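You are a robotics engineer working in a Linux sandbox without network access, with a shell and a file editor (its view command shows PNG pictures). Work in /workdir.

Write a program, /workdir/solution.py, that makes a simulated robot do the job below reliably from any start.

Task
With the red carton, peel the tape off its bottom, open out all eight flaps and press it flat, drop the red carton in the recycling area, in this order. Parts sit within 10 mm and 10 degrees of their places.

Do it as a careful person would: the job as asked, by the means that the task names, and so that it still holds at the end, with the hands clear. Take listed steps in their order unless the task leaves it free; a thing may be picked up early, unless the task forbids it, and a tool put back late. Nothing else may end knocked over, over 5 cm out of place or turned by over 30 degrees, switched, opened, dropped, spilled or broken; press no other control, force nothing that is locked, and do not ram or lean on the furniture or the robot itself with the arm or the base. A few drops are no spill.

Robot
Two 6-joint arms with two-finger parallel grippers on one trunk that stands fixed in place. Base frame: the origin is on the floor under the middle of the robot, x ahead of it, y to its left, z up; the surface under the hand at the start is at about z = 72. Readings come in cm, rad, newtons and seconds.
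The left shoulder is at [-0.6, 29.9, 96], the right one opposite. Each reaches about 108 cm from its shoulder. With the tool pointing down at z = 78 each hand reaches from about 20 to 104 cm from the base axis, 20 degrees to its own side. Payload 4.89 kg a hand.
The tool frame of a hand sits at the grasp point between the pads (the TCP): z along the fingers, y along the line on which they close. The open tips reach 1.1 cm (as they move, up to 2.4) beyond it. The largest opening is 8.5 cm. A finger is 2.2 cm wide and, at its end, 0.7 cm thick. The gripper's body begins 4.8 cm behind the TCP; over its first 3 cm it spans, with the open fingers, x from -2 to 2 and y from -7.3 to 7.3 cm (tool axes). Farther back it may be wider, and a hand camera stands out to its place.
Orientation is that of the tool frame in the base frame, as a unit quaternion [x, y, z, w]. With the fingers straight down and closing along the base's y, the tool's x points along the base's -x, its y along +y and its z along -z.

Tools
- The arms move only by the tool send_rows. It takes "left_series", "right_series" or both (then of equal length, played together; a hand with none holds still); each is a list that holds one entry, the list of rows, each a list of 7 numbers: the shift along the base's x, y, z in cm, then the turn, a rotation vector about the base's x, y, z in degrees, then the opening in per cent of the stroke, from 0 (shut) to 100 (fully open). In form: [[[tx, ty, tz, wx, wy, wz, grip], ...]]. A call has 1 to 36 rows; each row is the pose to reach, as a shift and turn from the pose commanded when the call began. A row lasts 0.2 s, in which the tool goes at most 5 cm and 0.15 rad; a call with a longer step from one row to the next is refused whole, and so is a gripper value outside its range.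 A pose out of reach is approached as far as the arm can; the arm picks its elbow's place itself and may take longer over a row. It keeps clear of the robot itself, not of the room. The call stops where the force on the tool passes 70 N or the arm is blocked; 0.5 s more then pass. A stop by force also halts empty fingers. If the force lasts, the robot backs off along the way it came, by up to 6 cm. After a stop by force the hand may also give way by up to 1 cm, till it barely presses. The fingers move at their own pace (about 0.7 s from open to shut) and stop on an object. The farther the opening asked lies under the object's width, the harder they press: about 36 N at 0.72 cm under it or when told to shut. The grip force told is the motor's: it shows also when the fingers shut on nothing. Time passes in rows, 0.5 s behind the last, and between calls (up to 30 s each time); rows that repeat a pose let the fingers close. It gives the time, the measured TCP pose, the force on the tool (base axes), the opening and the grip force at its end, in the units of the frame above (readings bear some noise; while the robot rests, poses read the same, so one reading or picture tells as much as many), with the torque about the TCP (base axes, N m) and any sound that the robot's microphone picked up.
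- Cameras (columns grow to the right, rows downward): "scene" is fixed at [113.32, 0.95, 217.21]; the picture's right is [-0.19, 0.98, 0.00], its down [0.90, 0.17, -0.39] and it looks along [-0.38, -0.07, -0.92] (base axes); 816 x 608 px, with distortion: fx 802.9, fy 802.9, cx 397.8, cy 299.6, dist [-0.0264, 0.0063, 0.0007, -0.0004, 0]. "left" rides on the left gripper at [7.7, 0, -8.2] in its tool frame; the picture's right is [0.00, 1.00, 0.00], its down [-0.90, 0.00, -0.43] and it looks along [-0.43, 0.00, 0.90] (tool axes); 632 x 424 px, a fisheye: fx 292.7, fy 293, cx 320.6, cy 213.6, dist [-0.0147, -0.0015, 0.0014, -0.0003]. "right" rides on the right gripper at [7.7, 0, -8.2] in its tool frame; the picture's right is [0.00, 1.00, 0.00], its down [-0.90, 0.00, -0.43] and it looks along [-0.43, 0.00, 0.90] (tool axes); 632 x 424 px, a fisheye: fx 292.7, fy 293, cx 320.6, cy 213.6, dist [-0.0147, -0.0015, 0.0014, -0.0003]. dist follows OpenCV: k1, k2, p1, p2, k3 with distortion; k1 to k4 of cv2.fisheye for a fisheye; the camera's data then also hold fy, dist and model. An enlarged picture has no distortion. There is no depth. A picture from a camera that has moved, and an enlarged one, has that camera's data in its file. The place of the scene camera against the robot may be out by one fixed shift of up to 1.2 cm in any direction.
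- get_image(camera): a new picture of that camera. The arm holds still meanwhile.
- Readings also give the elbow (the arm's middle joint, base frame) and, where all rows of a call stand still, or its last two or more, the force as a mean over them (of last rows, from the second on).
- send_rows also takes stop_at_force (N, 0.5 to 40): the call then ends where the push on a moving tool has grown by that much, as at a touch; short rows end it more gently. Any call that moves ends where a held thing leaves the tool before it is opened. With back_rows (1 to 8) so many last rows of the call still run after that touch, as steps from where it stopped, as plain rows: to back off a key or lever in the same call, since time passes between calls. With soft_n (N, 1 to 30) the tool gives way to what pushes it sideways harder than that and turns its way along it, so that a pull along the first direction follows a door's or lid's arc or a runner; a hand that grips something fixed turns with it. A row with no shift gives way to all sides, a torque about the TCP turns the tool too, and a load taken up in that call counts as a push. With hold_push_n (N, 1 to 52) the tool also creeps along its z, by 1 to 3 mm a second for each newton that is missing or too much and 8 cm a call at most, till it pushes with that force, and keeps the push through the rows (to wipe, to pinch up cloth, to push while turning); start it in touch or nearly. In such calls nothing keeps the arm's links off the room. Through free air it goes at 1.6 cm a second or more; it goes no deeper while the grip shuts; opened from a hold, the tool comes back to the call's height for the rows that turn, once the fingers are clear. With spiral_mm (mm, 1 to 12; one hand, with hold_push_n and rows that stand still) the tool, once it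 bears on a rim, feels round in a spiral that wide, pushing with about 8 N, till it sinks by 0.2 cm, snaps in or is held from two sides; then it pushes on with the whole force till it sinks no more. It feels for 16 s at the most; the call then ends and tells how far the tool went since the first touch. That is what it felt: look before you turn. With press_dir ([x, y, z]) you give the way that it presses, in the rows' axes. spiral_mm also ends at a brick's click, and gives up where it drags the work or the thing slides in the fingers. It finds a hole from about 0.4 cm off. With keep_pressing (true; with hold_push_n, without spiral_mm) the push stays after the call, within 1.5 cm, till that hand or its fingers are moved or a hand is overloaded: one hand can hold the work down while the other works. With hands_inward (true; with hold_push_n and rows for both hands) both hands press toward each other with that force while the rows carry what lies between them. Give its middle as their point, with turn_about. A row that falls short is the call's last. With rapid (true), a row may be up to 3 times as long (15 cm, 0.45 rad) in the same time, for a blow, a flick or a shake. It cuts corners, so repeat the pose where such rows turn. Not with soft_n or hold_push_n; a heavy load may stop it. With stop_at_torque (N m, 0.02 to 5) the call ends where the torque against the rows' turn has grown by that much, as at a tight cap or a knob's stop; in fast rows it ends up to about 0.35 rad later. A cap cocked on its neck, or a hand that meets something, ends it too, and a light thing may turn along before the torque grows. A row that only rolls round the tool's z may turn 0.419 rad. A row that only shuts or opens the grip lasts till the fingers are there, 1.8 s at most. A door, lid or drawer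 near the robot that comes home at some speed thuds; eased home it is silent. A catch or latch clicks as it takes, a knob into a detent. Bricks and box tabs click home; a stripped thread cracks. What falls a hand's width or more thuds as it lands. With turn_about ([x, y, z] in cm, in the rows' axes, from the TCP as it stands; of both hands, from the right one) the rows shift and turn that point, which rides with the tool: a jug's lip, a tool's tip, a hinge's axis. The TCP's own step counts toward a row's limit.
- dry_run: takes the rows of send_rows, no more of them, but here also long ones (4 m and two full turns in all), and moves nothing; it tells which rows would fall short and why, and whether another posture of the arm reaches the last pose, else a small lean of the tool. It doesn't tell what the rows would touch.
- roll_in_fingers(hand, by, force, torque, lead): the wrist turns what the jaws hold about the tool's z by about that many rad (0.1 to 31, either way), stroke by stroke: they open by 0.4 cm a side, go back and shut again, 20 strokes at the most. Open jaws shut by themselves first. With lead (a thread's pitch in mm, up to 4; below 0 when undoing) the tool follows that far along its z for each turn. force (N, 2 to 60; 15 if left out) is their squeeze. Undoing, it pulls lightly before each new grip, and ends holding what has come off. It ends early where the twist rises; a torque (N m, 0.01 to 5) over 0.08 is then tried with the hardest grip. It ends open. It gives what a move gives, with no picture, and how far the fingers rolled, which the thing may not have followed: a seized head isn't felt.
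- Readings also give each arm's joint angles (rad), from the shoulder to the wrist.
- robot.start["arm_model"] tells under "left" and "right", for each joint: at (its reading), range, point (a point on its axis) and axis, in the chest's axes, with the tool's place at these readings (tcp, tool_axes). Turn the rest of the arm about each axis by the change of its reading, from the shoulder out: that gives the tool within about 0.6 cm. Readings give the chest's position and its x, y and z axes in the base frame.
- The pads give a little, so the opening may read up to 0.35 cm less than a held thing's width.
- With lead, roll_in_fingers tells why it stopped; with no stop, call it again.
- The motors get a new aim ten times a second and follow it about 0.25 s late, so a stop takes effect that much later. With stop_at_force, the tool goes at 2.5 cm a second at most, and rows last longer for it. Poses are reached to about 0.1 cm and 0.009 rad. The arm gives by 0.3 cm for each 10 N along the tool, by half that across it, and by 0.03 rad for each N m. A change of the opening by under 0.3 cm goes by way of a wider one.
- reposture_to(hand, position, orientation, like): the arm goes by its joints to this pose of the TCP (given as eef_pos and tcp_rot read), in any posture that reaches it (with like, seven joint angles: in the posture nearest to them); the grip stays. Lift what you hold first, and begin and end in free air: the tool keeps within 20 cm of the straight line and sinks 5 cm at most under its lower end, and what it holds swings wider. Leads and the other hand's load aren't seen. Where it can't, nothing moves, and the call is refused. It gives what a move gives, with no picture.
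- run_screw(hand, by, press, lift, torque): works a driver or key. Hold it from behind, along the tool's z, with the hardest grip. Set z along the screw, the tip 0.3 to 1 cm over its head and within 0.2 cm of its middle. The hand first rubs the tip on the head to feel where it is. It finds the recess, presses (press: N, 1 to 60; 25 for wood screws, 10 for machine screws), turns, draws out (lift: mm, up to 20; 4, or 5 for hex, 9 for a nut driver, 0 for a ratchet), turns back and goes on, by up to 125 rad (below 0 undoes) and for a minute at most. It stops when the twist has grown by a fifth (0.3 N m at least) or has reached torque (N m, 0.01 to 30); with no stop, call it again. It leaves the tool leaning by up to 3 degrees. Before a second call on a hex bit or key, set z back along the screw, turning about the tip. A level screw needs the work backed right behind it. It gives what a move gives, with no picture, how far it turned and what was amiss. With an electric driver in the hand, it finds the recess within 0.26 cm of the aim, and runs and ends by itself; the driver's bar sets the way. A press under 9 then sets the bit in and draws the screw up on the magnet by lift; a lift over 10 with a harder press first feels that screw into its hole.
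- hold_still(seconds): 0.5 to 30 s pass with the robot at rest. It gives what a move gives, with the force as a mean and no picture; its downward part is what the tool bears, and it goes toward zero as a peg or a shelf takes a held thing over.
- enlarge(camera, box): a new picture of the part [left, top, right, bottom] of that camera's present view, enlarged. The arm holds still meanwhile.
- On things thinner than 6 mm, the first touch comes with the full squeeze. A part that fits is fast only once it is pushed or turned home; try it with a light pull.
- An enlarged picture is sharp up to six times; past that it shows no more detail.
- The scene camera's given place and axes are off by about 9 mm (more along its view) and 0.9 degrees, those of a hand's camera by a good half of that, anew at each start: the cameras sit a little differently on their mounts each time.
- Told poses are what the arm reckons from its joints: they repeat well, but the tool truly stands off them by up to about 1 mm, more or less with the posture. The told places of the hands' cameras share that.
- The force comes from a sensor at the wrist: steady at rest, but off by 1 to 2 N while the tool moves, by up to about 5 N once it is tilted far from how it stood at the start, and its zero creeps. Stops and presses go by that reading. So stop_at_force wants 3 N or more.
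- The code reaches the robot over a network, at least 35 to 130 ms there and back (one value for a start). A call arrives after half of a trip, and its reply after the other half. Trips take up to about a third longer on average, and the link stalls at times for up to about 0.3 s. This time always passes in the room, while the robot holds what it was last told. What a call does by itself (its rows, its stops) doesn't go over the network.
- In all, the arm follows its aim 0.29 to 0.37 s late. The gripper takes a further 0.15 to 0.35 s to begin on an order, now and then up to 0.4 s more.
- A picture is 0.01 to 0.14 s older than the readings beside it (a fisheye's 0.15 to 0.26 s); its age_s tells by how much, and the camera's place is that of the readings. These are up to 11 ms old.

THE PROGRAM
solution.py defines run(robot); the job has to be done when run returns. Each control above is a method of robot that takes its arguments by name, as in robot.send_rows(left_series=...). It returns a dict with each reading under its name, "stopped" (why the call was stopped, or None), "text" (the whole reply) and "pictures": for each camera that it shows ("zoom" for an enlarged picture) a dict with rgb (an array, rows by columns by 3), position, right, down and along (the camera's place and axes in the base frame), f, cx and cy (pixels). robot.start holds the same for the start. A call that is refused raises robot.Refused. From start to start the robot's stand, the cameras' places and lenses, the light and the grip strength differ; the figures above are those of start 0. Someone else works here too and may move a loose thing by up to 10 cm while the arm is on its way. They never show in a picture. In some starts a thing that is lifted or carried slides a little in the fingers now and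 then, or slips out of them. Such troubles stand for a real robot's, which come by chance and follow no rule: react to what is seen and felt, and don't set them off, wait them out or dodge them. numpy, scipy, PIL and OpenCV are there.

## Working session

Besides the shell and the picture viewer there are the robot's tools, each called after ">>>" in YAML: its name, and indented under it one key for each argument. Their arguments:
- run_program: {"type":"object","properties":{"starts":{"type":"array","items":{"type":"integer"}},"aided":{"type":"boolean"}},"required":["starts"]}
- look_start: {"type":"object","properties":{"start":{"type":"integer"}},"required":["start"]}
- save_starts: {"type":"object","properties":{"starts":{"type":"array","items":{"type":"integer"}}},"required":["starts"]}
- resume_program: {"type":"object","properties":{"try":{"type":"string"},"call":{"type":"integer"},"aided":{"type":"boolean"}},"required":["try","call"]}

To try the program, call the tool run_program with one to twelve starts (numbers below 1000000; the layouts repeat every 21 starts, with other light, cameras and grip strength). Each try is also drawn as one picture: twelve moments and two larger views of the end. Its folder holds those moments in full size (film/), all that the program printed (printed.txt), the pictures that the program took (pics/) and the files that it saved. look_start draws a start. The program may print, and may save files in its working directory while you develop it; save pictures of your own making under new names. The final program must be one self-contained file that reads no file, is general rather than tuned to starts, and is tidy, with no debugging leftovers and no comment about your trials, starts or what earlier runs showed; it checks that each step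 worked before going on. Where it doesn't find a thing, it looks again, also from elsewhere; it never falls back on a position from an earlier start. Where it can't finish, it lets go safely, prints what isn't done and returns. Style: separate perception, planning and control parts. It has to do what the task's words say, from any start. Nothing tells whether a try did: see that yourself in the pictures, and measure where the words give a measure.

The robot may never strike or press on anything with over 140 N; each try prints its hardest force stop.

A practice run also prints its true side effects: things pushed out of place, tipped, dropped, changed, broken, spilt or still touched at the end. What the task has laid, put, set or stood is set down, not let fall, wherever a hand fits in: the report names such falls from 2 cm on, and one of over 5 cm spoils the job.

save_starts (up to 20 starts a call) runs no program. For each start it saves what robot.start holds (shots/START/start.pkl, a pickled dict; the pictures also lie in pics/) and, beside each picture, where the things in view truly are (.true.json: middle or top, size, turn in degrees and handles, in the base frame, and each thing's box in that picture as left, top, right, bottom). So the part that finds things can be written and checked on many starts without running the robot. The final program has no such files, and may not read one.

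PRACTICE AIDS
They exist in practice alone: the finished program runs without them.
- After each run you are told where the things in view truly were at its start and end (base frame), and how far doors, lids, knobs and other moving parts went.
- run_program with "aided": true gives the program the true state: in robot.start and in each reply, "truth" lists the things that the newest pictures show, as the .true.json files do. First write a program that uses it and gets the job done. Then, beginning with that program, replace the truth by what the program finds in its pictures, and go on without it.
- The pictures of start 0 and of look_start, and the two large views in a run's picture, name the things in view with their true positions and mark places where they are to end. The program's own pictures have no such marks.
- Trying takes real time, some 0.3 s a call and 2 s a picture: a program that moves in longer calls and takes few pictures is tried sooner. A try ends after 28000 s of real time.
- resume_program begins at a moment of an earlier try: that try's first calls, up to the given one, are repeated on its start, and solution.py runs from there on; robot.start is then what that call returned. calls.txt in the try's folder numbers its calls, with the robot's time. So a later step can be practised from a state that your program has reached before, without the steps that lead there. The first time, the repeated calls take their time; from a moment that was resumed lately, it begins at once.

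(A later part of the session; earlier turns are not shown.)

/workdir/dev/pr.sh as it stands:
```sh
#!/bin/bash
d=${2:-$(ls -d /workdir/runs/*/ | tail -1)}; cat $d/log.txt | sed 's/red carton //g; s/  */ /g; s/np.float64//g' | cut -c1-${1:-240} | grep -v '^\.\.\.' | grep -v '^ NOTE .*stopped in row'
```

```bash
cd /workdir/dev; cat src/c_planning.py src/d_control.py
```

```text
# ============================================================== planning

Tool = namedtuple("Tool", "position axes grip")
OPEN, SHUT = 100.0, 0.0
HALF_STROKE = 4.27
SHUT_TIP, OPEN_TIP = 2.35, 1.1      # how far the fingertips reach beyond the TCP
PAD, HALF_FINGER = 0.7, 1.1         # a fingertip's thickness and half its width
CAMERA = vec(7.7, 0, -8.2)
ARM_BASES = {"left": vec(6, 42, 0), "right": vec(6, -42, 0)}
SAFE_Z = TABLE_Z + 38
HIGH_REACH = 76.0       # how far an arm reaches with ease at the safe height
NEAR_REACH = 60.5       # nearer work than this cramps the right arm's elbow

BACK_FACE = LENGTH + BOARD / 2      # u of the back wall's outer face
TOP_FACE = SIDE + BOARD / 2         # v of the wall that is uppermost when the carton lies
FLAT_THICKNESS = 0.9
TAB_ROOT = 4.5                      # the tape is stuck this far up the back wall; its end is loose
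TAB_ANGLE = 70.0                    # the loose end is pinched at this angle to the wall
RETAKE_LENGTH = 3.0                 # a tape that has slipped is taken again this far from the carton
PROBE_SPAN = 22.5                   # the bottom is felt at two places this far apart


def aimed(heading, pitch=90.0):
    """Tool axes with the fingers pointing this way, closing level, and the camera underneath."""
    s, c = sin_cos(pitch)
    return frame(c * level(heading) - s * UP, -s * level(heading) - c * UP)


def with_point(offset, point, axes, grip):
    """The tool pose that brings a point of the hand, given in tool axes, to a place."""
    return Tool(point - axes @ offset, axes, grip)


def shifted(tool, shift):
    return tool._replace(position=tool.position + shift)


def overhead(hand, tool):
    """The pose raised to the safe height, and drawn in to where the arm reaches up there."""
    out = (tool.position - ARM_BASES[hand]) * vec(1, 1, 0)
    excess = max(np.linalg.norm(out) - HIGH_REACH, 0)
    return shifted(tool, UP * max(SAFE_Z - tool.position[2], 0) - excess * unit(out))


def eased(count):
    return (1 - np.cos(np.linspace(0, np.pi, count + 1)[1:])) / 2


# ---- places

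def work_place(table):
    """Lying across the nook, with the bottom toward the right arm and room to fold over."""
    x, y, _ = table.nook + vec(9, -11, 0)
    return Carton(max(x, ARM_BASES["right"][0] + NEAR_REACH), y, 137.0, lying=True)


def flat_place(grip_edge, heading):
    """The flat carton with the middle of its back edge at this point."""
    x, y, _ = grip_edge - level(heading) * FLAT_LENGTH / 2
    return Carton(x, y, heading, True, FLAT_SHEAR, dict.fromkeys(SHUT_CARTON, 0.0))


def pick_up_place(table):
    """Over the nook, where a finger can get under the flat carton."""
    return flat_place(table.nook + vec(-7, 7.5, 0), 132.0)


def set_down_place(table):
    """In the recycling area, with just the gripped edge still over the floor."""
    return flat_place(vec(table.nook[0] - 6.0, table.recycling_area[1], 0), 180.0)


def final_place(table):
    return flat_place(table.recycling_area - vec(FLAT_LENGTH / 2, 0, 0), 180.0)


# ---- looking

def looking(eye, target):
    """The camera at the eye, with the target well clear of the fingers."""
    offset = target - eye
    pitch = np.degrees(np.arctan2(-offset[2], np.hypot(*offset[:2]))) + 15
    return with_point(CAMERA, eye, aimed(heading_of(offset), pitch), OPEN)


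def table_view(attempt):
    """Near the table's free corner, from where both of its edges stand against the floor."""
    eye = vec(50, 21, TABLE_Z + 44) + attempt * vec(2, -8, 4)
    return with_point(CAMERA, eye, aimed(10.0 * attempt), OPEN)


def overview(table, hand, target, attempt=0):
    eye = table.nook + (vec(-14, 26, 50) if hand == "left" else vec(-6, -26, 52))
    return looking(eye + attempt * vec(-5, -3, 3), target)


def mouth_view(carton):
    """Looking through the lying carton from its bottom end."""
    return Tool(carton.at(11, 10, -14), aimed(carton.heading - 100, 47), OPEN)


# ---- laying the carton on its side

GRIP_DEPTH = 5.4        # from the top left flap's hinge to the TCP
HANG_CLEARANCE = 2.0


def flap_grip_axes(carton):
    """Fingers down, leaning outward in the flap's plane if the carton is far away."""
    reach = carton.middle - ARM_BASES["right"]
    lean = np.clip((np.hypot(*reach[:2]) - 74) * 1.5, 0, 15) * np.dot(unit(reach[:2]), carton.axes[:2, 0])
    return aimed(carton.heading, 90 - lean)


def flap_straddle(carton):
    """The open fingers on either side of the top left flap."""
    v = SIDE - 5.5 * sin_cos(carton.flaps["top left"])[0]
    place = carton.at(LENGTH / 2, v, HEIGHT - BOARD + GRIP_DEPTH)
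    return Tool(place, flap_grip_axes(carton), OPEN)


def flap_closing(carton):
    """The fingers close and stand the flap straight up as they do."""
    start = flap_straddle(carton)
    shift = carton.axes[:, 1] * (SIDE - carton.local(start.position)[1])
    return [shifted(start, shift * k)._replace(grip=OPEN - 85 * k) for k in np.linspace(0, 1, 8)[1:]]


def laying_down(carton, goal, table):
    """Three stretches: lift till the carton hangs, turn it well away from the other cartons, and lower it.

    Hung from one top edge it touches down on the opposite bottom edge and tips about that.
    """
    diagonal = np.hypot(SIDE + TOP_FACE, HEIGHT - BOARD)
    hang = diagonal + GRIP_DEPTH + HANG_CLEARANCE
    axes, top_side = flap_grip_axes(carton), goal.axes[:, 2]
    start = flap_closing(carton)[-1].position
    hung = carton.at(LENGTH / 2, 8, hang)
    free = table.nook + vec(0, -12, hang)
    over = goal.middle - top_side * HEIGHT / 2 + UP * hang
    spin = wrap(goal.heading - carton.heading)
    lift = [Tool(start + (hung - start) * vec(k * k, k * k, k), axes, SHUT) for k in eased(10)]
    way = [hung + (free - hung) * k for k in eased(12)] + [free] * 15
    way += [free + (over - free) * k for k in eased(9)]
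    turns = np.r_[eased(32), np.ones(4)] * spin
    swing = [Tool(place, turn(UP, angle) @ axes, SHUT) for place, angle in zip(way, turns)]
    tip = [shifted(swing[-1], -UP * drop * HANG_CLEARANCE) for drop in (0.5, 0.85, 1.0)]
    for angle in np.linspace(0, np.degrees(np.arcsin((HEIGHT - BOARD) / diagonal)), 12)[1:]:
        s, c = sin_cos(angle)
        tip.append(shifted(tip[2], diagonal * (s * top_side + (c - 1) * UP)))
    return lift, swing, tip


def holding(carton):
    """The left fingertips on the lying carton's upper wall."""
    return with_point(vec(0, 0, SHUT_TIP), carton.at(20, TOP_FACE, 10), aimed(carton.heading + 90), SHUT)


# ---- the tape

def probing(carton, end):
    """A corner of the shut fingertips on a face, and that face's normal.

    The face is the bottom at its front end (-1) or its back end (1), or the back wall (0).
    """
    if end:
        point = carton.at((LENGTH + end * PROBE_SPAN) / 2, -3.5, 0)
        normal, heading, side = -carton.axes[:, 2], -115, 1
    else:
        point = carton.at(BACK_FACE, 5.5, 3.5)
        normal, heading, side = carton.axes[:, 0], -160, -1
    corner = vec(-HALF_FINGER, side * PAD, SHUT_TIP)
    return with_point(corner, point, aimed(carton.heading + heading, 50), SHUT), normal


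def at_tab(carton, w, gap, grip):
    """The finger next to the back wall at this height on it, and this far off it."""
    s, c = sin_cos(TAB_ANGLE)
    tab, across, v = vec(s, 0, c), vec(c, 0, -s), vec(0, 1, 0)
    steep, slant = sin_cos(60)
    axes = carton.axes @ frame(-slant * tab - steep * v, steep * tab - slant * v)
    pad = vec(BACK_FACE + gap + PAD * c, -1.2, w) + across * HALF_STROKE * grip / OPEN
    return with_point(vec(-HALF_FINGER, 0, SHUT_TIP), carton.at(*pad), axes, grip)


def tab_approach(carton):
    """Round the corner with the tab between the fingers."""
    return [shifted(at_tab(carton, 0, 5, 45), 6 * UP), at_tab(carton, TAB_ROOT + 3.1, 4, 45)]


def tab_scoop(carton):
    """To the wall, along it under the tab, and closing while that finger stays in place."""
    slide = [at_tab(carton, TAB_ROOT + w, 0.1, 45) for w in (3.1, 0.2)]
    closing = [at_tab(carton, TAB_ROOT + 0.12, 0.1, grip) for grip in (39, 33, 27, 21, 15)]
    return slide, closing, at_tab(carton, TAB_ROOT + 0.12, 0.1, SHUT)


def pulling(carton, root, angle):
    """The pinched tab with its root at (u, w), pointing this way (0 is along w, 90 along u)."""
    pinch = tab_scoop(carton)[2]
    spin = turn(UP, angle - TAB_ANGLE)
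    lever = pinch.position - carton.at(BACK_FACE, 0, TAB_ROOT)
    return Tool(carton.at(root[0], 0, root[1]) + spin @ lever, spin @ pinch.axes, SHUT)


def swung_root(angle, radius):
    """The tab's root, with the piece on the back wall swung by this angle about the bottom edge."""
    return vec(BACK_FACE, -0.1) + radius * sin_cos(angle)


def round_the_corner(carton, angle, radius):
    """The tab is held askew to the pull, so that a pad bears part of the load and not friction alone."""
    return pulling(carton, swung_root(angle, radius), np.interp(angle, (0, 50, 190), (120, 145, 150)))


def off_the_bottom(carton, peeled, length, tab=150):
    """This much of the tape pulled off the bottom, a little past square, held this far from there."""
    angle = np.interp(peeled, (0, 10), (190, 201))
    return pulling(carton, vec(LENGTH - peeled, -0.4) + length * sin_cos(angle), tab)


def retaking_at_corner(carton, angle):
    """From beyond the tab's end to its root, with the tab between the fingers."""
    root, tab = swung_root(angle, TAB_ROOT + 0.1), np.interp(angle, (0, 60), (85, 145))
    return [pulling(carton, root + out * sin_cos(tab), tab)._replace(grip=50.0) for out in (3.5, 0)]


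def retaking_at_bottom(carton, peeled):
    """From above onto the freed tape, near to where it is still stuck."""
    tool = off_the_bottom(carton, peeled, RETAKE_LENGTH, 190)._replace(grip=OPEN)
    return [shifted(tool, 6 * UP), tool]


def tape_spot(table):
    """On the bench, far enough along for the strip to trail clear of the work."""
    return vec(table.nook[0] - 11, ARM_BASES["right"][1] - 50, TABLE_Z)


# ---- the bottom flaps

def behind_flap(carton, point, slant, pitch):
    """The leading corner of one open finger at a point, the hand coming from the back wall's side."""
    corner = vec(-HALF_FINGER, HALF_STROKE, OPEN_TIP)
    return with_point(corner, carton.at(*point), aimed(carton.heading + 180 + slant, pitch), OPEN)


def side_flap_stroke(carton, name, attempt):
    """Approach, entry and sweep for a side flap.

    Freed of the tape the flap stands ajar, so a finger fits in behind its end.
    """
    upper = name == "bottom left"
    v, pitch = (0.9, 40) if upper else (-0.7, 46)
    w = (-0.2, 0.15, -0.55, 0.5, -0.9)[attempt]
    above = behind_flap(carton, (30, 21, -4), 28, 50)
    approach = [shifted(mouth_view(carton), 10 * UP), above]
    approach += [behind_flap(carton, point, 28, pitch) for point in ((30, 8, -3), (29, v, -1.5))]
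    entry = [behind_flap(carton, point, slant, pitch) for point, slant in (
        ((27.2, v, w), 28), ((26.0, v, w), 28), ((25.5, 1.1 * v, w - 0.55), 28), ((24.6, 1.5 * v, -1.8), 24))]
    sweep = []
    for angle in np.linspace(70, -60, 14) if upper else np.linspace(70, -4, 9):
        s, c = sin_cos(angle)
        slant = np.interp(angle, (30, 70), (10, 20))
        if upper:
            sweep.append(behind_flap(carton, (24, SIDE - 1.9 - 6.8 * s, 0.2 - 6.8 * c), slant, pitch))
        else:
            point = (23.5, -SIDE + 6.8 * s + 1.6 * c, 0.2 - 6.8 * c)
            sweep.append(behind_flap(carton, point, slant, np.interp(angle, (30, 70), (62, 50))))
    clear = shifted(sweep[-1], carton.axes @ (vec(6, -1, -1) if upper else vec(6, 4, 1)))
    return approach, entry, sweep + [clear] + approach[1::-1]


def end_flap_stroke(carton, name, attempt):
    """Entry and sweep for an end flap: one open finger goes in between the two and draws it out.

    The hand slants so that its other finger stays outside, even if the flap was pushed in.
    """
    sign = 1 if name == "bottom back" else -1
    finger = vec(0, -sign * HALF_STROKE, OPEN_TIP)
    deeper = (0, 0.8, -0.8, 1.6, 0)[attempt]

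    def at(inward, v, w, slant=35):
        point = carton.at(LENGTH / 2 + sign * (LENGTH / 2 - inward), v, w + deeper)
        return with_point(finger, point, aimed(carton.heading - 90 + sign * slant, 36), OPEN)

    def behind(angle):
        radius, v, slant = (np.interp(angle, (40, 80, 122), values)
                            for values in ((7.5, 8.3, 8.8), (-2.5, -4, -4), (35, 55, 55)))
        s, c = sin_cos(angle)
        return at(radius * s, v, 0.5 - radius * c, slant)

    entry = [at(17, 0, -9), at(13.5, -3, -3, 39), at(9.6, -4, 5.4, 42), behind(122)]
    return entry, [behind(angle) for angle in np.linspace(112, -30, 17)] + [behind(15), at(13.2, 0, -10)]


# ---- folding, pressing and carrying

def folding(carton, start):
    """The fingertips drag the upper wall over toward the back wall, till it falls."""
    return [shifted(start, carton.axes @ (WIDTH * vec(s, c - 1, 0)))
            for s, c in map(sin_cos, np.linspace(0, 50, 21)[1:])]


def on_flat(carton, u, w, height):
    point = carton.at(u, height - TOP_FACE, w)
    return with_point(vec(0, 0, SHUT_TIP), point, aimed(carton.heading - 90), SHUT)


def smoothing(carton):
    """From over the front wall out along its top flap, which springs up when the carton falls."""
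    way = [on_flat(carton, 12, 12, 16), on_flat(carton, 12, 16, 7)]
    return way + [on_flat(carton, 12, 16 + 6.5 * c, 2 + 6.5 * s) for s, c in map(sin_cos, (70, 55, 40, 25))]


def pressing_spots(carton, table):
    """(u, w) on the top flaps, the walls and the bottom flaps, where the table bears them."""
    spots = ((12, 22.5), (23, 22), (26, 8.8), (8, 8.8), (12, -5), (24, -5))
    return [(u, w) for u, w in spots if table.bears(carton.at(u, 0, w))]


def sliding(carton, hand):
    """Both open fingertips on the carton's upper face, where they can shift and turn it."""
    height = FLAT_THICKNESS if carton.shear else 2 * TOP_FACE
    if hand == "right":
        point, heading = carton.middle, carton.heading - 90
    else:
        point, heading = carton.middle + carton.axes @ vec(10, 0, -3), carton.heading - 180
    return with_point(vec(0, 0, OPEN_TIP), point + UP * height, aimed(heading), OPEN)


def edge_grip(carton, pitch=0.0):
    """The left fingers over and under the flat carton's back edge."""
    axes = aimed(carton.heading - 180, pitch)
    return Tool(carton.at(FLAT_LENGTH - 1.8, 0.7 - TOP_FACE, HEIGHT / 2), turn(axes[:, 2], -90) @ axes, 60.0)


def leaving_edge(tool):
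    """The open hand tilts till its lower finger is out from under the edge, and rises."""
    forward = tool.axes[:, 2]
    tilted = Tool(tool.position - 3 * forward + UP, turn(np.cross(UP, forward), 45) @ tool.axes, OPEN)
    return [tilted, shifted(tilted, 12 * UP), shifted(tilted, vec(0, -3, 33))]


# Joint angles of the left arm: wrist turned over for a level hand, and as usual.
LEVEL_POSTURE = (15, 10, 0, 120, 0, -60, -90)
USUAL_POSTURE = (0, 10, 0, 80, 90, 90, 0)


# =============================================================== control

class Setback(Exception):
    """A step did not go as planned."""


def require(condition, trouble):
    if not condition:
        raise Setback(trouble)


def rotation_between(start, end):
    return Rotation.from_matrix(end @ start.T).as_rotvec()


def interpolate(start, waypoints, step, swing):
    """Rows through the waypoints, no farther apart than a step (cm) and a swing (degrees)."""
    rows = []
    for end in waypoints:
        shift, spin = end.position - start.position, rotation_between(start.axes, end.axes)
        count = int(max(np.linalg.norm(shift) / step, np.degrees(np.linalg.norm(spin)) / swing) + 0.999)
        for k in np.linspace(0, 1, max(count, 1) + 1)[1:]:
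            axes = Rotation.from_rotvec(spin * k).as_matrix() @ start.axes
            rows.append(Tool(start.position + shift * k, axes, end.grip))
        start = end
    return rows


class Hands:
    """Moves the hands through tool poses given in the base frame, and reads their senses."""

    MAX_ROWS = 36

    def __init__(self, robot):
        self.robot, self.reading = robot, robot.start
        self.aim, self.strength, self.grey = {}, {}, {}
        for hand in ARM_BASES:
            self.aim[hand] = Tool(None, None, OPEN * min(self.width(hand) / (2 * HALF_STROKE), 1))
            self.resync(hand)

    def position(self, hand):
        return vec(*self.reading[hand + "_eef_pos"])

    def force(self, hand):
        return vec(*self.reading[hand + "_contact_force"])

    def width(self, hand):
        return self.reading[hand + "_gripper_width"]

    def squeeze(self, hand):
        return self.reading[hand + "_grip_force"]

    def photo(self, camera):
        picture = self.robot.get_image(camera=camera)["pictures"][camera]
        photo = Photo(picture, self.reading, self.grey.get(camera))
        self.grey[camera] = photo.grey
        return photo

    def resync(self, hand):
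        """Take the measured pose for the commanded one."""
        axes = Rotation.from_quat(self.reading[hand + "_tcp_rot"]).as_matrix()
        self.aim[hand] = Tool(self.position(hand), axes, self.aim[hand].grip)

    def send(self, rows, **options):
        """Play rows for one hand or both; returns why they were cut short, or None."""
        count = max(map(len, rows.values()))
        rows = {hand: way + way[-1:] * (count - len(way)) for hand, way in rows.items()}
        for first in range(0, count, self.MAX_ROWS):
            part = {hand: way[first:first + self.MAX_ROWS] for hand, way in rows.items()}
            series = {hand + "_series": [[self.as_row(hand, tool) for tool in way]]
                      for hand, way in part.items()}
            self.reading = self.robot.send_rows(**series, **options)
            self.aim.update({hand: way[-1] for hand, way in part.items()})
            stop = self.reading["stopped"] or ("out of reach" if "short by" in self.reading["text"] else None)
            if stop or "hold_push_n" in options:
                for hand in rows:
                    self.resync(hand)
            if stop:
                return stop
        return None

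    def as_row(self, hand, tool):
        spin = np.degrees(rotation_between(self.aim[hand].axes, tool.axes))
        return [float(value) for value in (*(tool.position - self.aim[hand].position), *spin, tool.grip)]

    def attempt(self, hand, waypoints, step=4.0, swing=7.5, **options):
        return self.send({hand: interpolate(self.aim[hand], waypoints, step, swing)}, **options)

    def move(self, hand, waypoints, step=4.0, swing=7.5, **options):
        stop = self.attempt(hand, waypoints, step, swing, **options)
        require(not stop, f"the {hand} hand was stopped: {stop}")

    def travel(self, **goals):
        """Through free air: up to a safe height, across, and down to each hand's goal."""
        rows = {}
        for hand, goal in goals.items():
            start = self.aim[hand]
            rows[hand] = interpolate(start, [overhead(hand, start), overhead(hand, goal), goal], 4.0, 7.5)
        stop = self.send(rows)
        require(not stop, f"a hand was stopped on its way: {stop}")

    def set_grip(self, hand, grip):
        self.move(hand, [self.aim[hand]._replace(grip=grip)])
        if grip == SHUT:
            self.strength[hand] = max(self.strength.get(hand, 0), self.squeeze(hand))

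    def clamp(self, hand, tool):
        """Shut at this pose, again if the first squeeze comes out weak; returns the width held."""
        self.move(hand, [tool._replace(grip=SHUT)] * 6)
        for _ in range(3):
            if self.squeeze(hand) > max(0.7 * self.strength.get(hand, 0), 9):
                break
            self.set_grip(hand, 10 + self.width(hand) / (2 * HALF_STROKE) * OPEN)
            self.set_grip(hand, SHUT)
        return self.width(hand)

    def feel(self, hand, goal, force, step):
        """Go toward the goal till the hand meets something; returns whether it did."""
        stop = self.attempt(hand, [goal], step, stop_at_force=force)
        require(not stop or "force" in stop, f"the {hand} hand was stopped: {stop}")
        return bool(stop)

    def push(self, hand, force, rows=6, **options):
        """Creep along the fingers till they push with this force."""
        self.move(hand, [self.aim[hand]] * rows, hold_push_n=force, **options)

    def land(self, hand, contact, force, rows=6, **options):
        """Come down gently on a surface expected at the contact pose, and push on it."""
        self.move(hand, [shifted(contact, 4 * UP)])
        self.feel(hand, shifted(contact, 0.3 * UP), 8, 0.5)
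        self.push(hand, force, rows, **options)
        return self.position(hand)[2] - contact.position[2]

    def lift_off(self, hand, height=4.0):
        self.move(hand, [shifted(self.aim[hand], UP * height)] * 2)
        self.resync(hand)

    def withdraw(self, hand):
        """Let go and back out along the fingers, as far as the arm can."""
        self.resync(hand)
        tool = self.aim[hand]._replace(grip=max(self.aim[hand].grip, 45))
        self.attempt(hand, [tool] * 4 + [shifted(tool, -18 * tool.axes[:, 2])], 2.0)
        self.attempt(hand, [overhead(hand, self.aim[hand])])

    def reposture(self, hand, tool, joints):
        self.reading = self.robot.reposture_to(
            hand=hand, position=tool.position.tolist(), like=np.radians(joints).tolist(),
            orientation=Rotation.from_matrix(tool.axes).as_quat().tolist())
        self.resync(hand)
        require(not self.reading["stopped"], f"the {hand} arm was stopped: {self.reading['stopped']}")
```

```bash
cd /workdir/dev; cat src/e_job.py; cat aid.py build.sh lg.sh
```

```text
# =================================================================== job

UPRIGHT = Carton(0, 0, 0)
GOOD_FIT = 0.76
HOLDING_FORCE = 48
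TAPE_HELD = 0.015       # the least opening of fingers that have the tape between them


def near(carton, goal, distance, angle):
    return (np.hypot(carton.x - goal.x, carton.y - goal.y) <= distance
            and abs(wrap(carton.heading - goal.heading)) <= angle)


class Job:
    """The steps of the task, each with its own checks and second tries."""

    def __init__(self, robot):
        self.hands = Hands(robot)
        self.table = self.carton = self.unloaded = None
        self.bottom = dict.fromkeys(BOTTOM_FLAPS, 90.0)

    # ---- looking

    def see(self, cameras, shapes, flaps):
        """The carton in pictures from where the cameras now are; None if they don't show it well."""
        photos = [self.hands.photo(camera) for camera in cameras]
        carton, fit = track_carton(photos, self.carton, flaps) if self.carton else (None, 0.0)
        if fit < GOOD_FIT and shapes:
            carton, fit = search_carton(photos, shapes, flaps)
        return carton if fit >= GOOD_FIT else None

    def locate(self, shapes, flaps=TOP_FLAPS):
        """Look at the carton from above with both hands, from elsewhere if need be."""
        target = self.carton.middle if self.carton else None
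        for attempt in range(3):
            if target is None or attempt:
                spot = red_spot([self.hands.photo(camera) for camera in ("right", "left", "scene")], 8.0)
                target = self.table.nook + vec(10, -10, 0) if spot is None else spot
            target = vec(target[0], target[1], TABLE_Z + 8)
            self.hands.travel(**{hand: overview(self.table, hand, target, attempt) for hand in ARM_BASES})
            carton = self.see(("left", "right"), shapes, flaps)
            if carton:
                self.carton = carton
                return carton
        raise Setback("the red carton was not found")

    def still_there(self, cameras=("left", "right")):
        """A last look before touching the carton."""
        carton = self.see(cameras, (), ())
        return carton is not None and near(carton, self.carton, 1.8, 5)

    def survey(self):
        for attempt in range(3):
            self.hands.travel(left=table_view(attempt), right=Tool(vec(50, -35, 115), aimed(0), SHUT))
            self.table = find_table(self.hands.photo("left"))
            if self.table:
                return self.hands.set_grip("right", SHUT)
        raise Setback("the table with the recycling area was not found")

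    # ---- laying the carton on its side

    def pinned(self):
        return self.hands.force("left")[2] > HOLDING_FORCE / 2

    def secure(self):
        """Have the carton lie on its side at the work place, pinned by the left hand."""
        goal = work_place(self.table).bent(self.bottom)
        for _ in range(7):
            if self.pinned():
                return
            carton = self.locate((UPRIGHT, goal))
            if not carton.lying:
                self.tip_over(goal)
            elif not near(carton, goal, 2.5, 4):
                self.slide("right", goal)
            else:
                self.hold_down()
        require(self.pinned(), "the carton could not be laid on its side")

    def tip_over(self, goal):
        hands, carton = self.hands, self.carton
        straddle = flap_straddle(carton)
        hands.travel(right=shifted(straddle, -10 * straddle.axes[:, 2]))
        if not self.still_there():
            return
        blocked = hands.feel("right", straddle, 8, 0.5)
        if not blocked and self.still_there(("left",)):
            closing = flap_closing(carton)
            hands.move("right", closing)
            if 0.1 < hands.clamp("right", closing[-1]) < 0.8:
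                if not any(hands.attempt("right", way, 3.0) for way in laying_down(carton, goal, self.table)):
                    self.carton = replace(goal, flaps={**carton.flaps, "top left": -15.0})
        hands.set_grip("right", OPEN)
        hands.lift_off("right", 8)

    def slide(self, hand, goal):
        """Shift and turn the lying or flat carton under two fingertips."""
        hands, carton = self.hands, self.carton
        start, end = sliding(carton, hand), sliding(goal, hand)
        hands.travel(**{hand: shifted(start, 12 * UP)})
        if not self.still_there():
            return
        if abs(hands.land(hand, start, 12)) < 1.5:
            end = shifted(end, UP * (hands.position(hand)[2] - end.position[2]))
            hands.attempt(hand, [end], 1.0, 2.0, hold_push_n=12)
            self.carton = replace(carton, x=goal.x, y=goal.y, heading=goal.heading)
        hands.lift_off(hand)

    def hold_down(self):
        hands, contact = self.hands, holding(self.carton)
        hands.travel(left=shifted(contact, 7 * UP), right=overview(self.table, "right", self.carton.middle, 2))
        if self.still_there() and abs(hands.land("left", contact, HOLDING_FORCE, 10, keep_pressing=True)) > 1.0:
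            hands.lift_off("left")

    # ---- the tape

    def square_up(self):
        """Feel for the bottom and the back wall, to know the carton's place to a millimetre or two."""
        hands = self.hands
        for end in (-1, 1, 0):
            contact, normal = probing(self.carton, end)
            outside = shifted(contact, 4 * normal + 4 * UP)
            if end == -1:
                hands.travel(right=outside)
            elif end == 0:
                hands.move("right", [shifted(hands.aim["right"], self.carton.axes @ vec(5, 5, 0)), outside])
            hands.move("right", [shifted(contact, 2.8 * normal)])
            if not hands.feel("right", shifted(contact, -2.8 * normal), 4, 0.12):
                hands.lift_off("left")
                raise Setback("the carton was not felt where it was seen")
            gap = np.dot(hands.position("right") - contact.position, normal)
            self.carton = self.carton.moved(normal * gap / (1 + abs(end)), np.degrees(end * gap / PROBE_SPAN))
            hands.move("right", [shifted(hands.aim["right"], 3 * normal)])

    def pinch_tab(self):
        hands = self.hands
        slide, closing, pinch = tab_scoop(self.carton)
        hands.move("right", tab_approach(self.carton))
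        self.unloaded = hands.force("right")
        hands.move("right", slide[:1], 1.0)
        hands.move("right", slide[1:] + closing, 0.4)
        if hands.clamp("right", pinch) < TAPE_HELD:
            hands.move("right", closing[::-1] + slide[::-1] + tab_approach(self.carton)[::-1], 1.0)
            raise Setback("the tape's loose end was missed")

    def tape_pull(self):
        """The force of the hand on the tape, along the carton's u and w."""
        return ((self.unloaded - self.hands.force("right")) @ self.carton.axes)[[0, 2]]

    def pull_tape(self, goal, step):
        """Returns whether the fingers still have the tape."""
        for _ in range(4):
            stop = self.hands.attempt("right", [goal] * 2, step)
            held = self.hands.width("right") > TAPE_HELD
            if not (stop and held):
                return held
        raise Setback(f"the pull on the tape was stopped: {stop}")

    def retake_tape(self, start, goal):
        """Pinch the tape again after a slip; returns whether the fingers have it."""
        hands = self.hands
        hands.move("right", [hands.aim["right"]._replace(grip=start.grip), start], 2.0)
        hands.feel("right", goal, 5, 0.3)
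        return hands.clamp("right", hands.aim["right"]) > TAPE_HELD

    def peel_corner(self):
        angle, radius = 0, TAB_ROOT + 0.1
        for _ in range(45):
            if self.pull_tape(round_the_corner(self.carton, angle, radius), 0.5):
                # Keep the tape just taut, whatever its true length to the corner.
                across, along = (self.tape_pull() @ sin_cos(angle + side) for side in (90, 0))
                wanted = 6 if angle < 20 else np.clip(across / 2, 2, 6)
                radius += np.clip((wanted - along) / 45, -0.2, 0.2)
                angle += 5 if angle < 20 else 10
            else:
                angle, radius = max(angle - 40, 0), TAB_ROOT + 0.1
                require(self.retake_tape(*retaking_at_corner(self.carton, angle)), "the tape slipped away")
            if angle > 190:
                return
        raise Setback("the tape keeps slipping from the fingers")

    def peel_bottom(self):
        peeled, length = 0.0, TAB_ROOT
        for _ in range(25):
            peeled, length = peeled + 3, length + 3
            if self.pull_tape(off_the_bottom(self.carton, peeled, length), 0.6):
                if peeled > LENGTH + 2 and np.linalg.norm(self.tape_pull()) < 5:
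                    return self.put_tape_aside()
                require(peeled < LENGTH + 8, "the tape did not come off")
            else:
                peeled, length = np.clip(peeled - 4, 0, LENGTH - 4), RETAKE_LENGTH
                if not self.retake_tape(*retaking_at_bottom(self.carton, peeled)):
                    return require(peeled == LENGTH - 4, "the tape slipped away")
        raise Setback("the tape keeps slipping from the fingers")

    def peel_tape(self):
        self.secure()
        self.square_up()
        self.pinch_tab()
        self.peel_corner()
        self.peel_bottom()

    def put_tape_aside(self):
        hands, spot = self.hands, tape_spot(self.table)
        tool = hands.aim["right"]
        over = tool._replace(position=vec(spot[0], spot[1], tool.position[2]))
        hands.attempt("right", [over, over._replace(position=spot + 3.8 * UP)])
        hands.attempt("right", [over._replace(position=spot + 2.2 * UP)], 0.2, stop_at_force=3)
        hands.set_grip("right", 45)
        hands.lift_off("right", 12)

    # ---- the flaps

    def is_open(self, name):
        """Look through the carton at one of its bottom flaps."""
        self.hands.move("right", [mouth_view(self.carton)])
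        opened = flap_openness(self.hands.photo("right"), self.carton, name) > 0.35
        self.bottom[name] = 0.0 if opened else 90.0
        self.carton = self.carton.bent(self.bottom)
        return opened

    def open_flap(self, name):
        hands = self.hands
        for attempt in range(5):
            if name in ("bottom left", "bottom right"):
                approach, entry, sweep = side_flap_stroke(self.carton, name, attempt)
                hands.move("right", approach)
                hands.move("right", entry, 0.4)
            else:
                entry, sweep = end_flap_stroke(self.carton, name, attempt)
                hands.move("right", entry, 2.0)
            hands.move("right", sweep, 2.5)
            if self.is_open(name):
                return
        raise Setback(f"the {name} flap did not open")

    def open_flaps(self):
        self.secure()
        self.hands.travel(right=mouth_view(self.carton))
        for name in ("bottom left", "bottom right", "bottom front", "bottom back"):
            if not self.is_open(name):
                self.open_flap(name)

    # ---- flattening

    def fold_flat(self):
        if not self.pinned():
            self.open_flaps()
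        hands, carton = self.hands, self.carton
        hands.travel(right=overview(self.table, "right", carton.middle, 2))
        hands.push("left", 12)
        hands.attempt("left", folding(carton, hands.aim["left"]), stop_at_force=36)
        hands.lift_off("left", 8)
        flat = flat_place(carton.at(FLAT_LENGTH - 3, 0, HEIGHT / 2), carton.heading)
        self.carton = flat.bent({"top front": -45.0})
        require(self.locate((self.carton, carton), ("top front",)).shear, "the carton did not fold")

    def press_flat(self):
        """Lay out the top flaps and press all over, feeling that the carton is down to two layers."""
        hands = self.hands
        carton = self.locate((self.carton,), ("top front",))
        way = smoothing(carton)
        hands.travel(right=way[0])
        hands.move("right", way[1:])
        for u, w in pressing_spots(carton, self.table):
            contact = on_flat(carton, u, w, FLAT_THICKNESS)
            require(hands.land("right", contact, 25) < 0.8, "the carton does not lie flat")
            hands.lift_off("right")
        self.carton = carton.bent({"top front": 0.0})

    # ---- putting it away

    def bring(self, hand, goal, distance, angle):
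        """Slide the flat carton till it lies at the goal."""
        for _ in range(5):
            if near(self.locate((goal,), ()), goal, distance, angle):
                return
            self.slide(hand, goal)
        raise Setback("the flat carton could not be slid into place")

    def carry(self, goal):
        """Take the flat carton by its edge and set it down at the goal; returns whether it got there."""
        hands, grip = self.hands, edge_grip(self.carton)
        ready = shifted(grip, -6 * grip.axes[:, 2])
        above = shifted(edge_grip(self.carton, 45), vec(0, 3, 35))
        hands.travel(left=Tool(above.position + vec(0, 2, 4), aimed(0), SHUT))
        hands.set_grip("left", SHUT)
        hands.reposture("left", above, LEVEL_POSTURE)
        try:
            hands.move("left", [shifted(ready, 14 * UP), ready], swing=5)
            arrived = (self.still_there(("right",)) and not hands.feel("left", grip, 6, 0.4)
                       and self.take_across(grip, edge_grip(goal)))
        finally:
            hands.set_grip("left", OPEN)
            away = leaving_edge(hands.aim["left"])
            hands.move("left", away, swing=4)
            hands.reposture("left", Tool(vec(48, away[-1].position[1], SAFE_Z), aimed(0), OPEN), USUAL_POSTURE)
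        if arrived:
            self.carton = goal
        return arrived

    def take_across(self, start, end):
        hands = self.hands
        hands.move("left", [start._replace(grip=45), start._replace(grip=30)])
        hands.clamp("left", start)
        for tool, height, step in ((start, 4, 1.0), (end, 4, 1.5), (end, 0.1, 0.7)):
            if not 0.4 < hands.width("left") < 1.2:
                return False
            hands.attempt("left", [shifted(tool, height * UP)._replace(grip=SHUT)], step, 3.0)
        return np.linalg.norm(hands.position("left") - end.position) < 2

    def put_away(self):
        for _ in range(3):
            self.bring("right", pick_up_place(self.table), 2.0, 5)
            if self.carry(set_down_place(self.table)):
                return

    def push_home(self):
        """The edge that the hand held still overhangs: slide the carton wholly into the area."""
        self.bring("left", final_place(self.table), 1.5, 4)

    # ---- the whole

    def persist(self, step):
        """Run a step, and again after a setback; returns whether it was done."""
        for _ in range(4):
            try:
                step()
                return True
            except (Setback, self.hands.robot.Refused) as trouble:
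                print(f"Setback in {step.__name__}: {trouble}")
                self.hands.withdraw("right")
                if not self.pinned():
                    self.hands.withdraw("left")
        return False


def run(robot):
    job = Job(robot)
    steps = {"finding the table": job.survey,
             "peeling the tape off": job.peel_tape,
             "opening the bottom flaps": job.open_flaps,
             "folding the carton": job.fold_flat,
             "pressing it flat": job.press_flat,
             "carrying it to the recycling area": job.put_away,
             "placing it wholly inside that area": job.push_home}
    for index, step in enumerate(steps.values()):
        if not job.persist(step):
            job.hands.withdraw("left")
            print("Not done:", "; ".join(list(steps)[index:]))
            return
    print("The red carton lies flat in the recycling area.")


# ---------------- dev aid
import pickle, traceback, time as _time
np.set_printoptions(precision=2, suppress=True, linewidth=200)
SUBST = globals().get('SUBST', False)
_A = {'photos': [], 'n': 0, 'T': {}, 'job': None, 'calls': 0}


def _truth_carton(T):
    flaps = {n[11:-5]: t['now'] for n, t in T.items() if n.startswith('red carton') and n.endswith('flap')}
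    for n, v in (('red carton side panel', -9.65), ('red carton far side panel', 9.65)):
        if n in T:
            t = T[n]; w = unit(t['axis']); u = unit(vec(*t['centre']) - t['pivot']); u = turn(w, -np.sign(v) * 0.66) @ u
            R = frame(w, u); O = vec(*t['centre']) - R @ vec(13.25, v, 8.8); a = t['now']; s, c = sin_cos(a)
            if v > 0: O = O - R @ vec(19 * s, 19 * (c - 1), 0)
            lying = R[2, 1] > 0.7
            m = O + R @ (vec((LENGTH + WIDTH * s) / 2, -9.8, 8.8) if lying else vec(13.25, 0, 0))
            tilt = np.degrees(np.arccos(np.clip(R[2, 1] if lying else R[2, 2], -1, 1)))
            return Carton(m[0], m[1], heading_of(R[:, 0]) % 360, lying, a, {**SHUT_CARTON, **flaps}), tilt, m[2], flaps
    return None, 0, 0, flaps


def _fl(f):
    return ' '.join('%s%s%.0f' % (k[0].upper(), k.split()[1][0], f[k]) for k in TOP_FLAPS + BOTTOM_FLAPS if k in f)


def _desc(c):
    return 'None' if c is None else '(%.2f,%.2f,%.1f)%s sh%.0f' % (c.x, c.y, c.heading, 'L' if c.lying else 'U', c.shear)


def _where():
    return '/'.join(x.name for x in traceback.extract_stack() if x.name in vars(Job) and x.name != 'persist' or x.name in ('land', 'feel', 'clamp', 'travel', 'push'))[-46:]


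class _Spy:
    def __init__(s, r):
        s.r = r; s.start = r.start; s.Refused = r.Refused

    def __getattr__(s, k):
        def f(**kw):
            o = getattr(s.r, k)(**kw); _A['calls'] += 1
            if k == 'get_image':
                _A['T'].update({t['name']: t for t in o.get('truth') or []})
            else:
                hs = [h for h in ('left', 'right') if h + '_series' in kw or kw.get('hand') == h]
                print('%d t%.0f %s' % (_A['calls'], o['time'], _where()), *['%s%s F%s w%.2f g%.0f' % (h[0], vec(*o[h + '_eef_pos']), np.round(vec(*o[h + '_contact_force']), 1), o[h + '_gripper_width'], o[h + '_grip_force']) for h in hs], ('STOP ' + o['stopped']) if o['stopped'] else '', 'SHORT' if 'short by' in o['text'] else '', 'SOUND ' + o['text'].split('sound')[-1][:80].replace('\n', ' ') if 'sound' in o['text'] else '')
            return o
        return f


_photo0 = Hands.photo
def _photo(s, camera):
    ph = _photo0(s, camera); p = ph.picture
    _A['photos'].append((camera, {**p, 'rgb': cv2.imencode('.png', p['rgb'])[1]}, {**{k: v for k, v in s.reading.items() if k != 'pictures'}, 'grey': ph.grey}))
    return ph
Hands.photo = _photo


def _dump(tag, **more):
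    _A['n'] += 1
    pickle.dump(dict(tag=tag, photos=_A['photos'], T=_A['T'], **more), open('see%02d.pkl' % _A['n'], 'wb')); _A['photos'] = []


def _asdict(c):
    return c and dict(vars(c))


_see0 = Job.see
def _see(s, cameras, shapes, flaps):
    _A['T'] = {}; _A['photos'] = []; t0 = _time.process_time(); prior = s.carton
    c = _see0(s, cameras, shapes, flaps); dt = _time.process_time() - t0
    if _A['aided'] and len(cameras) == 1: s.hands.robot.get_image(camera='scene')
    t, tilt, z, fl = _truth_carton(_A['T'])
    _dump(_where(), prior=_asdict(prior), est=_asdict(c), true=_asdict(t), shapes=[_asdict(x) for x in shapes], flaps=flaps)
    print('## see%02d %s %.1fs fit%.2f est %s %s' % (_A['n'], _where(), dt, _A.get('fit', 0), _desc(c), _fl({k: c.flaps[k] for k in flaps}) if c else ''))
    if t: print('##    true %s tilt%.0f z%.1f %s' % (_desc(t), tilt, z, _fl(fl)), ('err %.2f %.2f %.1f' % (c.x - t.x, c.y - t.y, wrap(c.heading - t.heading))) if c else '')
    if SUBST and t and (c is None or not near(c, t, 1.5, 3) or any(abs(c.flaps[k] - fl[k]) > 30 for k in flaps if k in fl)):
        print('##    SUBSTITUTED'); c = replace(t, shear=FLAT_SHEAR if t.shear > 45 else 0.0, flaps={**(prior or t).flaps, **fl})
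    return c
Job.see = _see

_agree0 = agreement
def agreement(v, c):
    _A['fit'] = _agree0(v, c); return _A['fit']

_ft0 = find_table
def find_table(p):
    t = _ft0(p); _dump('table'); a = _A['T'].get('recycling area')
    print('## table', t and t.corner, a and vec(*a['top']) - vec(29, -27.5, 0))
    if SUBST and a and (t is None or np.linalg.norm(t.recycling_area - a['top']) > 2): t = Table(vec(*a['top']) - vec(29, -27.5, 0))
    return t


_fo0 = flap_openness
def flap_openness(p, c, name):
    e = _fo0(p, c, name); t, tilt, z, fl = _truth_carton(_A['T'])
    _A['photos'] = _A['photos'][-1:]; _dump('flap', prior=_asdict(c), name=name, true=_asdict(t))
    print('## see%02d flap %s %.2f' % (_A['n'], name, e), _desc(t), _fl(fl)); _A['T'] = {}
    return e


def _peek(job, tag):
    if not _A['aided']: return
    _A['T'] = {}
    for c in ('scene', 'right'): job.hands.robot.get_image(camera=c)
    t, tilt, z, fl = _truth_carton(_A['T'])
    tp = _A['T'].get('red carton tape length', {})
    print('## after', tag, 'model', _desc(job.carton), 'true', _desc(t), 'tilt%.0f z%.1f' % (tilt, z), _fl(fl), 'tape', tp.get('centre'), tp.get('now'))


def _wrapstep(n):
    f0 = getattr(Job, n)
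    def g(s, *a, **k):
        try: return f0(s, *a, **k)
        finally: _peek(s, n)
    g.__name__ = n; setattr(Job, n, g)
for _n in ('tip_over', 'slide', 'square_up', 'put_tape_aside', 'fold_flat', 'press_flat', 'carry'):
    if hasattr(Job, _n): _wrapstep(_n)

_run0 = run
def run(robot):
    _A['aided'] = bool(robot.start.get('truth'))
    import contextlib
    with open('log.txt', 'w') as f, contextlib.redirect_stdout(f):
        try: _run0(_Spy(robot))
        except Exception: print(traceback.format_exc()[-1500:])
    print(''.join(l[:150].rstrip() + '\n' for l in open('log.txt') if l.startswith(('Setback', 'Not done', 'The red')) or 'Error' in l))
#!/bin/bash
# usage: build.sh [extra dev files]
cd /workdir/dev; cat src/a_geometry.py src/b_perception.py src/c_planning.py src/d_control.py src/e_job.py "$@" > ../solution.py
#!/bin/bash
# usage: lg.sh RUN_startS  -> short log
d=/workdir/runs/$1; ./pr.sh ${2:-170} $d | grep -E '^##|STOP|SHORT|SOUND|Not done|Setback|Error|error|Trace' | sed 's/stopped in row//; s/: the force on the tool changed by.*/ force/' | grep -v 'square_up/feel\|aside/feel'
```

>>> run_program:
  starts: [15,20,3,4]
  aided: true

```text
start 15: the program ran to its end; ended at 374 s after 204 calls; force stops 0; side effects: none; picture: runs/042_start15/film.png
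truly, at the start (base frame, cm): red carton middle [64.0, -21.0, 80.8], turned -87.0 degrees; recycling area top [93.5, 12.0, 72.0], turned -90.0 degrees; red carton top front flap middle [60.2, -21.2, 91.9], turned to -53.3 degrees (shut 90.0, open 0.0); red carton top right flap middle [77.5, -26.3, 92.4], turned to 51.2 degrees (shut 90.0, open 0.0); red carton top left flap middle [76.9, -12.9, 93.7], turned to 27.4 degrees (shut 90.0, open 0.0); red carton side panel middle [77.7, -30.0, 80.8], turned to -0.0 degrees (shut 0.0, open 88.0); red carton far side panel middle [76.8, -10.8, 80.8], turned to 0.0 degrees (shut 0.0, open 88.0); red carton bottom front flap middle [68.8, -20.8, 72.5], turned to 89.9 degrees (shut 90.0, open 0.0); red carton top back flap middle [92.7, -19.7, 93.3], turned to -28.7 degrees (shut 90.0, open 0.0); green-marked carton top front flap middle [93.2, -44.0, 95.6], turned to -1.0 degrees (shut 90.0, open 0.0)
truly, at the end (base frame, cm): red carton middle [106.3, 11.8, 72.7], turned -1.0 degrees; recycling area top [93.5, 12.0, 72.0], turned -90.0 degrees; green-marked carton top front flap middle [93.2, -44.0, 95.6], turned to -1.0 degrees (shut 90.0, open 0.0)
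truly, parts that move: red carton top front flap turns from 90 (shut) to 0 (open) degrees: -53.3 at the start, -54 to 0.3 on the way, -1.5 at the end; red carton top right flap turns from 90 (shut) to 0 (open) degrees: 51.2 at the start, -0.1 to 51.4 on the way, 1.3 at the end; red carton top left flap turns from 90 (shut) to 0 (open) degrees: 27.4 at the start, -89.7 to 27.4 on the way, 0.1 at the end; red carton side panel turns from 0 (shut) to 88 (open) degrees: -0 at the start, -0.7 to 88.5 on the way, 88.5 at the end; red carton far side panel turns from 0 (shut) to 88 (open) degrees: 0 at the start, -0.7 to 88.5 on the way, 88.5 at the end; red carton bottom front flap turns from 90 (shut) to 0 (open) degrees: 89.9 at the start, -5.5 to 93.3 on the way, -0.1 at the end; red carton top back flap turns from 90 (shut) to 0 (open) degrees: -28.7 at the start, -29.4 to -0 on the way, -0 at the end; green-marked carton top front flap turns from 90 (shut) to 0 (open) degrees: -1 at the start, -1 to -1 on the way, -1 at the end
The red carton lies flat in the recycling area.

start 20: the program ran to its end; ended at 559 s after 232 calls; force stops 0; side effects: none; picture: runs/042_start20/film.png
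truly, at the start (base frame, cm): red carton middle [64.0, -21.0, 80.8], turned -87.0 degrees; recycling area top [93.5, 12.0, 72.0], turned -90.0 degrees; red carton top front flap middle [60.2, -21.2, 91.9], turned to -53.3 degrees (shut 90.0, open 0.0); red carton top right flap middle [77.5, -26.3, 92.4], turned to 51.2 degrees (shut 90.0, open 0.0); red carton top left flap middle [76.9, -12.9, 93.7], turned to 27.4 degrees (shut 90.0, open 0.0); red carton side panel middle [77.7, -30.0, 80.8], turned to -0.0 degrees (shut 0.0, open 88.0); green-marked carton top front flap middle [93.2, -44.0, 95.6], turned to -1.0 degrees (shut 90.0, open 0.0); red carton top back flap middle [92.7, -19.7, 93.3], turned to -28.7 degrees (shut 90.0, open 0.0); red carton tape length middle [65.7, -20.9, 72.0], turned to -0.1 degrees (shut 0.0, open 165.0); red carton bottom front flap middle [68.8, -20.8, 72.5], turned to 89.9 degrees (shut 90.0, open 0.0); red carton far side panel middle [76.8, -10.8, 80.8], turned to 0.0 degrees (shut 0.0, open 88.0)
truly, at the end (base frame, cm): red carton middle [83.6, -26.1, 81.8], turned -37.0 degrees; recycling area top [93.5, 12.0, 72.0], turned -90.0 degrees; red carton far side panel middle [73.0, -18.0, 91.4], turned to 0.9 degrees (shut 0.0, open 88.0); red carton top left flap middle [80.9, -7.6, 89.5], turned to 23.8 degrees (shut 90.0, open 0.0); red carton end panel middle [62.5, -10.1, 81.8], turned to -0.9 degrees (shut 0.0, open 88.0); red carton bottom left flap middle [64.9, -28.6, 90.7], turned to 9.3 degrees (shut 90.0, open 0.0); red carton bottom back flap middle [61.3, -19.5, 81.9], turned to 89.9 degrees (shut 90.0, open 0.0); red carton top back flap middle [68.3, 1.3, 81.8], turned to -28.5 degrees (shut 90.0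, open 0.0); red carton bottom front flap middle [74.8, -29.8, 81.7], turned to 90.0 degrees (shut 90.0, open 0.0); red carton side panel middle [73.2, -18.2, 72.1], turned to 0.9 degrees (shut 0.0, open 88.0); red carton bottom right flap middle [65.3, -28.6, 73.7], turned to 18.8 degrees (shut 90.0, open 0.0); red carton top front flap middle [93.4, -19.5, 81.9], turned to -52.7 degrees (shut 90.0, open 0.0)
truly, parts that move: red carton top front flap turns from 90 (shut) to 0 (open) degrees: -53.3 at the start, -54.9 to -52.7 on the way, -52.7 at the end; red carton top right flap turns from 90 (shut) to 0 (open) degrees: 51.2 at the start, 37.1 to 51.7 on the way, 37.1 at the end; red carton top left flap turns from 90 (shut) to 0 (open) degrees: 27.4 at the start, -90.5 to 27.4 on the way, 23.8 at the end; red carton side panel turns from 0 (shut) to 88 (open) degrees: -0 at the start, -1 to 1 on the way, 0.9 at the end; green-marked carton top front flap turns from 90 (shut) to 0 (open) degrees: -1 at the start, -1 to -1 on the way, -1 at the end; red carton top back flap turns from 90 (shut) to 0 (open) degrees: -28.7 at the start, -29.9 to -28.5 on the way, -28.5 at the end; red carton tape length turns from 0 (shut) to 165 (open) degrees: -0.1 at the start, -36.9 to -0.1 on the way, -36.9 at the end; red carton bottom front flap turns from 90 (shut) to 0 (open) degrees: 89.9 at the start, 89.7 to 90 on the way, 90 at the end
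Setback in open_flaps: the bottom right flap did not open
Setback in open_flaps: the bottom right flap did not open
Setback in open_flaps: the bottom right flap did not open
Setback in open_flaps: the bottom right flap did not open
Not done: opening the bottom flaps; folding the carton; pressing it flat; carrying it to the recycling area; placing it wholly inside that area

start 3: the program ran to its end; ended at 379 s after 206 calls; force stops 0; side effects: none; picture: runs/042_start3/film.png
truly, at the start (base frame, cm): red carton middle [59.0, -21.0, 80.8], turned -87.0 degrees; recycling area top [88.5, 12.0, 72.0], turned -90.0 degrees; red carton top front flap middle [55.2, -21.2, 91.9], turned to -53.3 degrees (shut 90.0, open 0.0); red carton top right flap middle [72.5, -26.3, 92.4], turned to 51.2 degrees (shut 90.0, open 0.0); red carton top left flap middle [71.9, -12.9, 93.7], turned to 27.4 degrees (shut 90.0, open 0.0); red carton side panel middle [72.7, -30.0, 80.8], turned to -0.0 degrees (shut 0.0, open 88.0); green-marked carton top front flap middle [88.3, -43.9, 95.6], turned to -1.0 degrees (shut 90.0, open 0.0); red carton bottom front flap middle [63.8, -20.8, 72.5], turned to 89.9 degrees (shut 90.0, open 0.0); red carton far side panel middle [71.8, -10.7, 80.8], turned to 0.0 degrees (shut 0.0, open 88.0); red carton bottom right flap middle [72.5, -25.2, 72.2], turned to 90.2 degrees (shut 90.0, open 0.0)
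truly, at the end (base frame, cm): red carton middle [101.1, 11.5, 72.7], turned 0.0 degrees; recycling area top [88.5, 12.0, 72.0], turned -90.0 degrees; green-marked carton top front flap middle [88.3, -43.9, 95.6], turned to -1.0 degrees (shut 90.0, open 0.0)
truly, parts that move: red carton top front flap turns from 90 (shut) to 0 (open) degrees: -53.3 at the start, -55.6 to 0.3 on the way, -1.3 at the end; red carton top right flap turns from 90 (shut) to 0 (open) degrees: 51.2 at the start, -0.1 to 51.7 on the way, 1.2 at the end; red carton top left flap turns from 90 (shut) to 0 (open) degrees: 27.4 at the start, -90.5 to 27.4 on the way, 0.1 at the end; red carton side panel turns from 0 (shut) to 88 (open) degrees: -0 at the start, -0.7 to 88.5 on the way, 88.5 at the end; green-marked carton top front flap turns from 90 (shut) to 0 (open) degrees: -1 at the start, -1 to -1 on the way, -1 at the end; red carton bottom front flap turns from 90 (shut) to 0 (open) degrees: 89.9 at the start, -5.3 to 91.2 on the way, -0.1 at the end; red carton far side panel turns from 0 (shut) to 88 (open) degrees: 0 at the start, -0.7 to 88.5 on the way, 88.5 at the end; red carton bottom right flap turns from 90 (shut) to 0 (open) degrees: 90.2 at the start, -0 to 90.4 on the way, 0.2 at the end
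The red carton lies flat in the recycling area.

start 4: the program ran to its end; ended at 359 s after 204 calls; force stops 0; side effects: none; picture: runs/042_start4/film.png
truly, at the start (base frame, cm): red carton middle [54.0, -11.0, 80.8], turned -87.0 degrees; recycling area top [83.5, 22.0, 72.0], turned -90.0 degrees; red carton top front flap middle [50.2, -11.2, 91.9], turned to -53.3 degrees (shut 90.0, open 0.0); red carton top left flap middle [66.9, -2.9, 93.7], turned to 27.4 degrees (shut 90.0, open 0.0); red carton top right flap middle [67.5, -16.3, 92.4], turned to 51.2 degrees (shut 90.0, open 0.0); green-marked carton top front flap middle [83.2, -33.9, 95.6], turned to -1.0 degrees (shut 90.0, open 0.0); red carton far side panel middle [66.8, -0.7, 80.8], turned to 0.0 degrees (shut 0.0, open 88.0); red carton side panel middle [67.7, -20.0, 80.8], turned to -0.0 degrees (shut 0.0, open 88.0)
truly, at the end (base frame, cm): red carton middle [96.8, 22.1, 72.7], turned 0.0 degrees; recycling area top [83.5, 22.0, 72.0], turned -90.0 degrees; green-marked carton top front flap middle [83.2, -33.9, 95.6], turned to -1.0 degrees (shut 90.0, open 0.0)
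truly, parts that move: red carton top front flap turns from 90 (shut) to 0 (open) degrees: -53.3 at the start, -55.8 to 0.3 on the way, -1.1 at the end; red carton top left flap turns from 90 (shut) to 0 (open) degrees: 27.4 at the start, -89.7 to 27.4 on the way, 0.1 at the end; red carton top right flap turns from 90 (shut) to 0 (open) degrees: 51.2 at the start, -0.1 to 52 on the way, 1.1 at the end; green-marked carton top front flap turns from 90 (shut) to 0 (open) degrees: -1 at the start, -1 to -1 on the way, -1 at the end; red carton far side panel turns from 0 (shut) to 88 (open) degrees: 0 at the start, -0.9 to 88.5 on the way, 88.5 at the end; red carton side panel turns from 0 (shut) to 88 (open) degrees: -0 at the start, -0.9 to 88.5 on the way, 88.5 at the end; red carton top back flap turns from 90 (shut) to 0 (open) degrees: -28.7 at the start, -30.2 to -0 on the way, -0 at the end; foil-lined carton top front flap turns from 90 (shut) to 0 (open) degrees: -35 at the start, -35 to -35 on the way, -35 at the end
The red carton lies flat in the recycling area.
```

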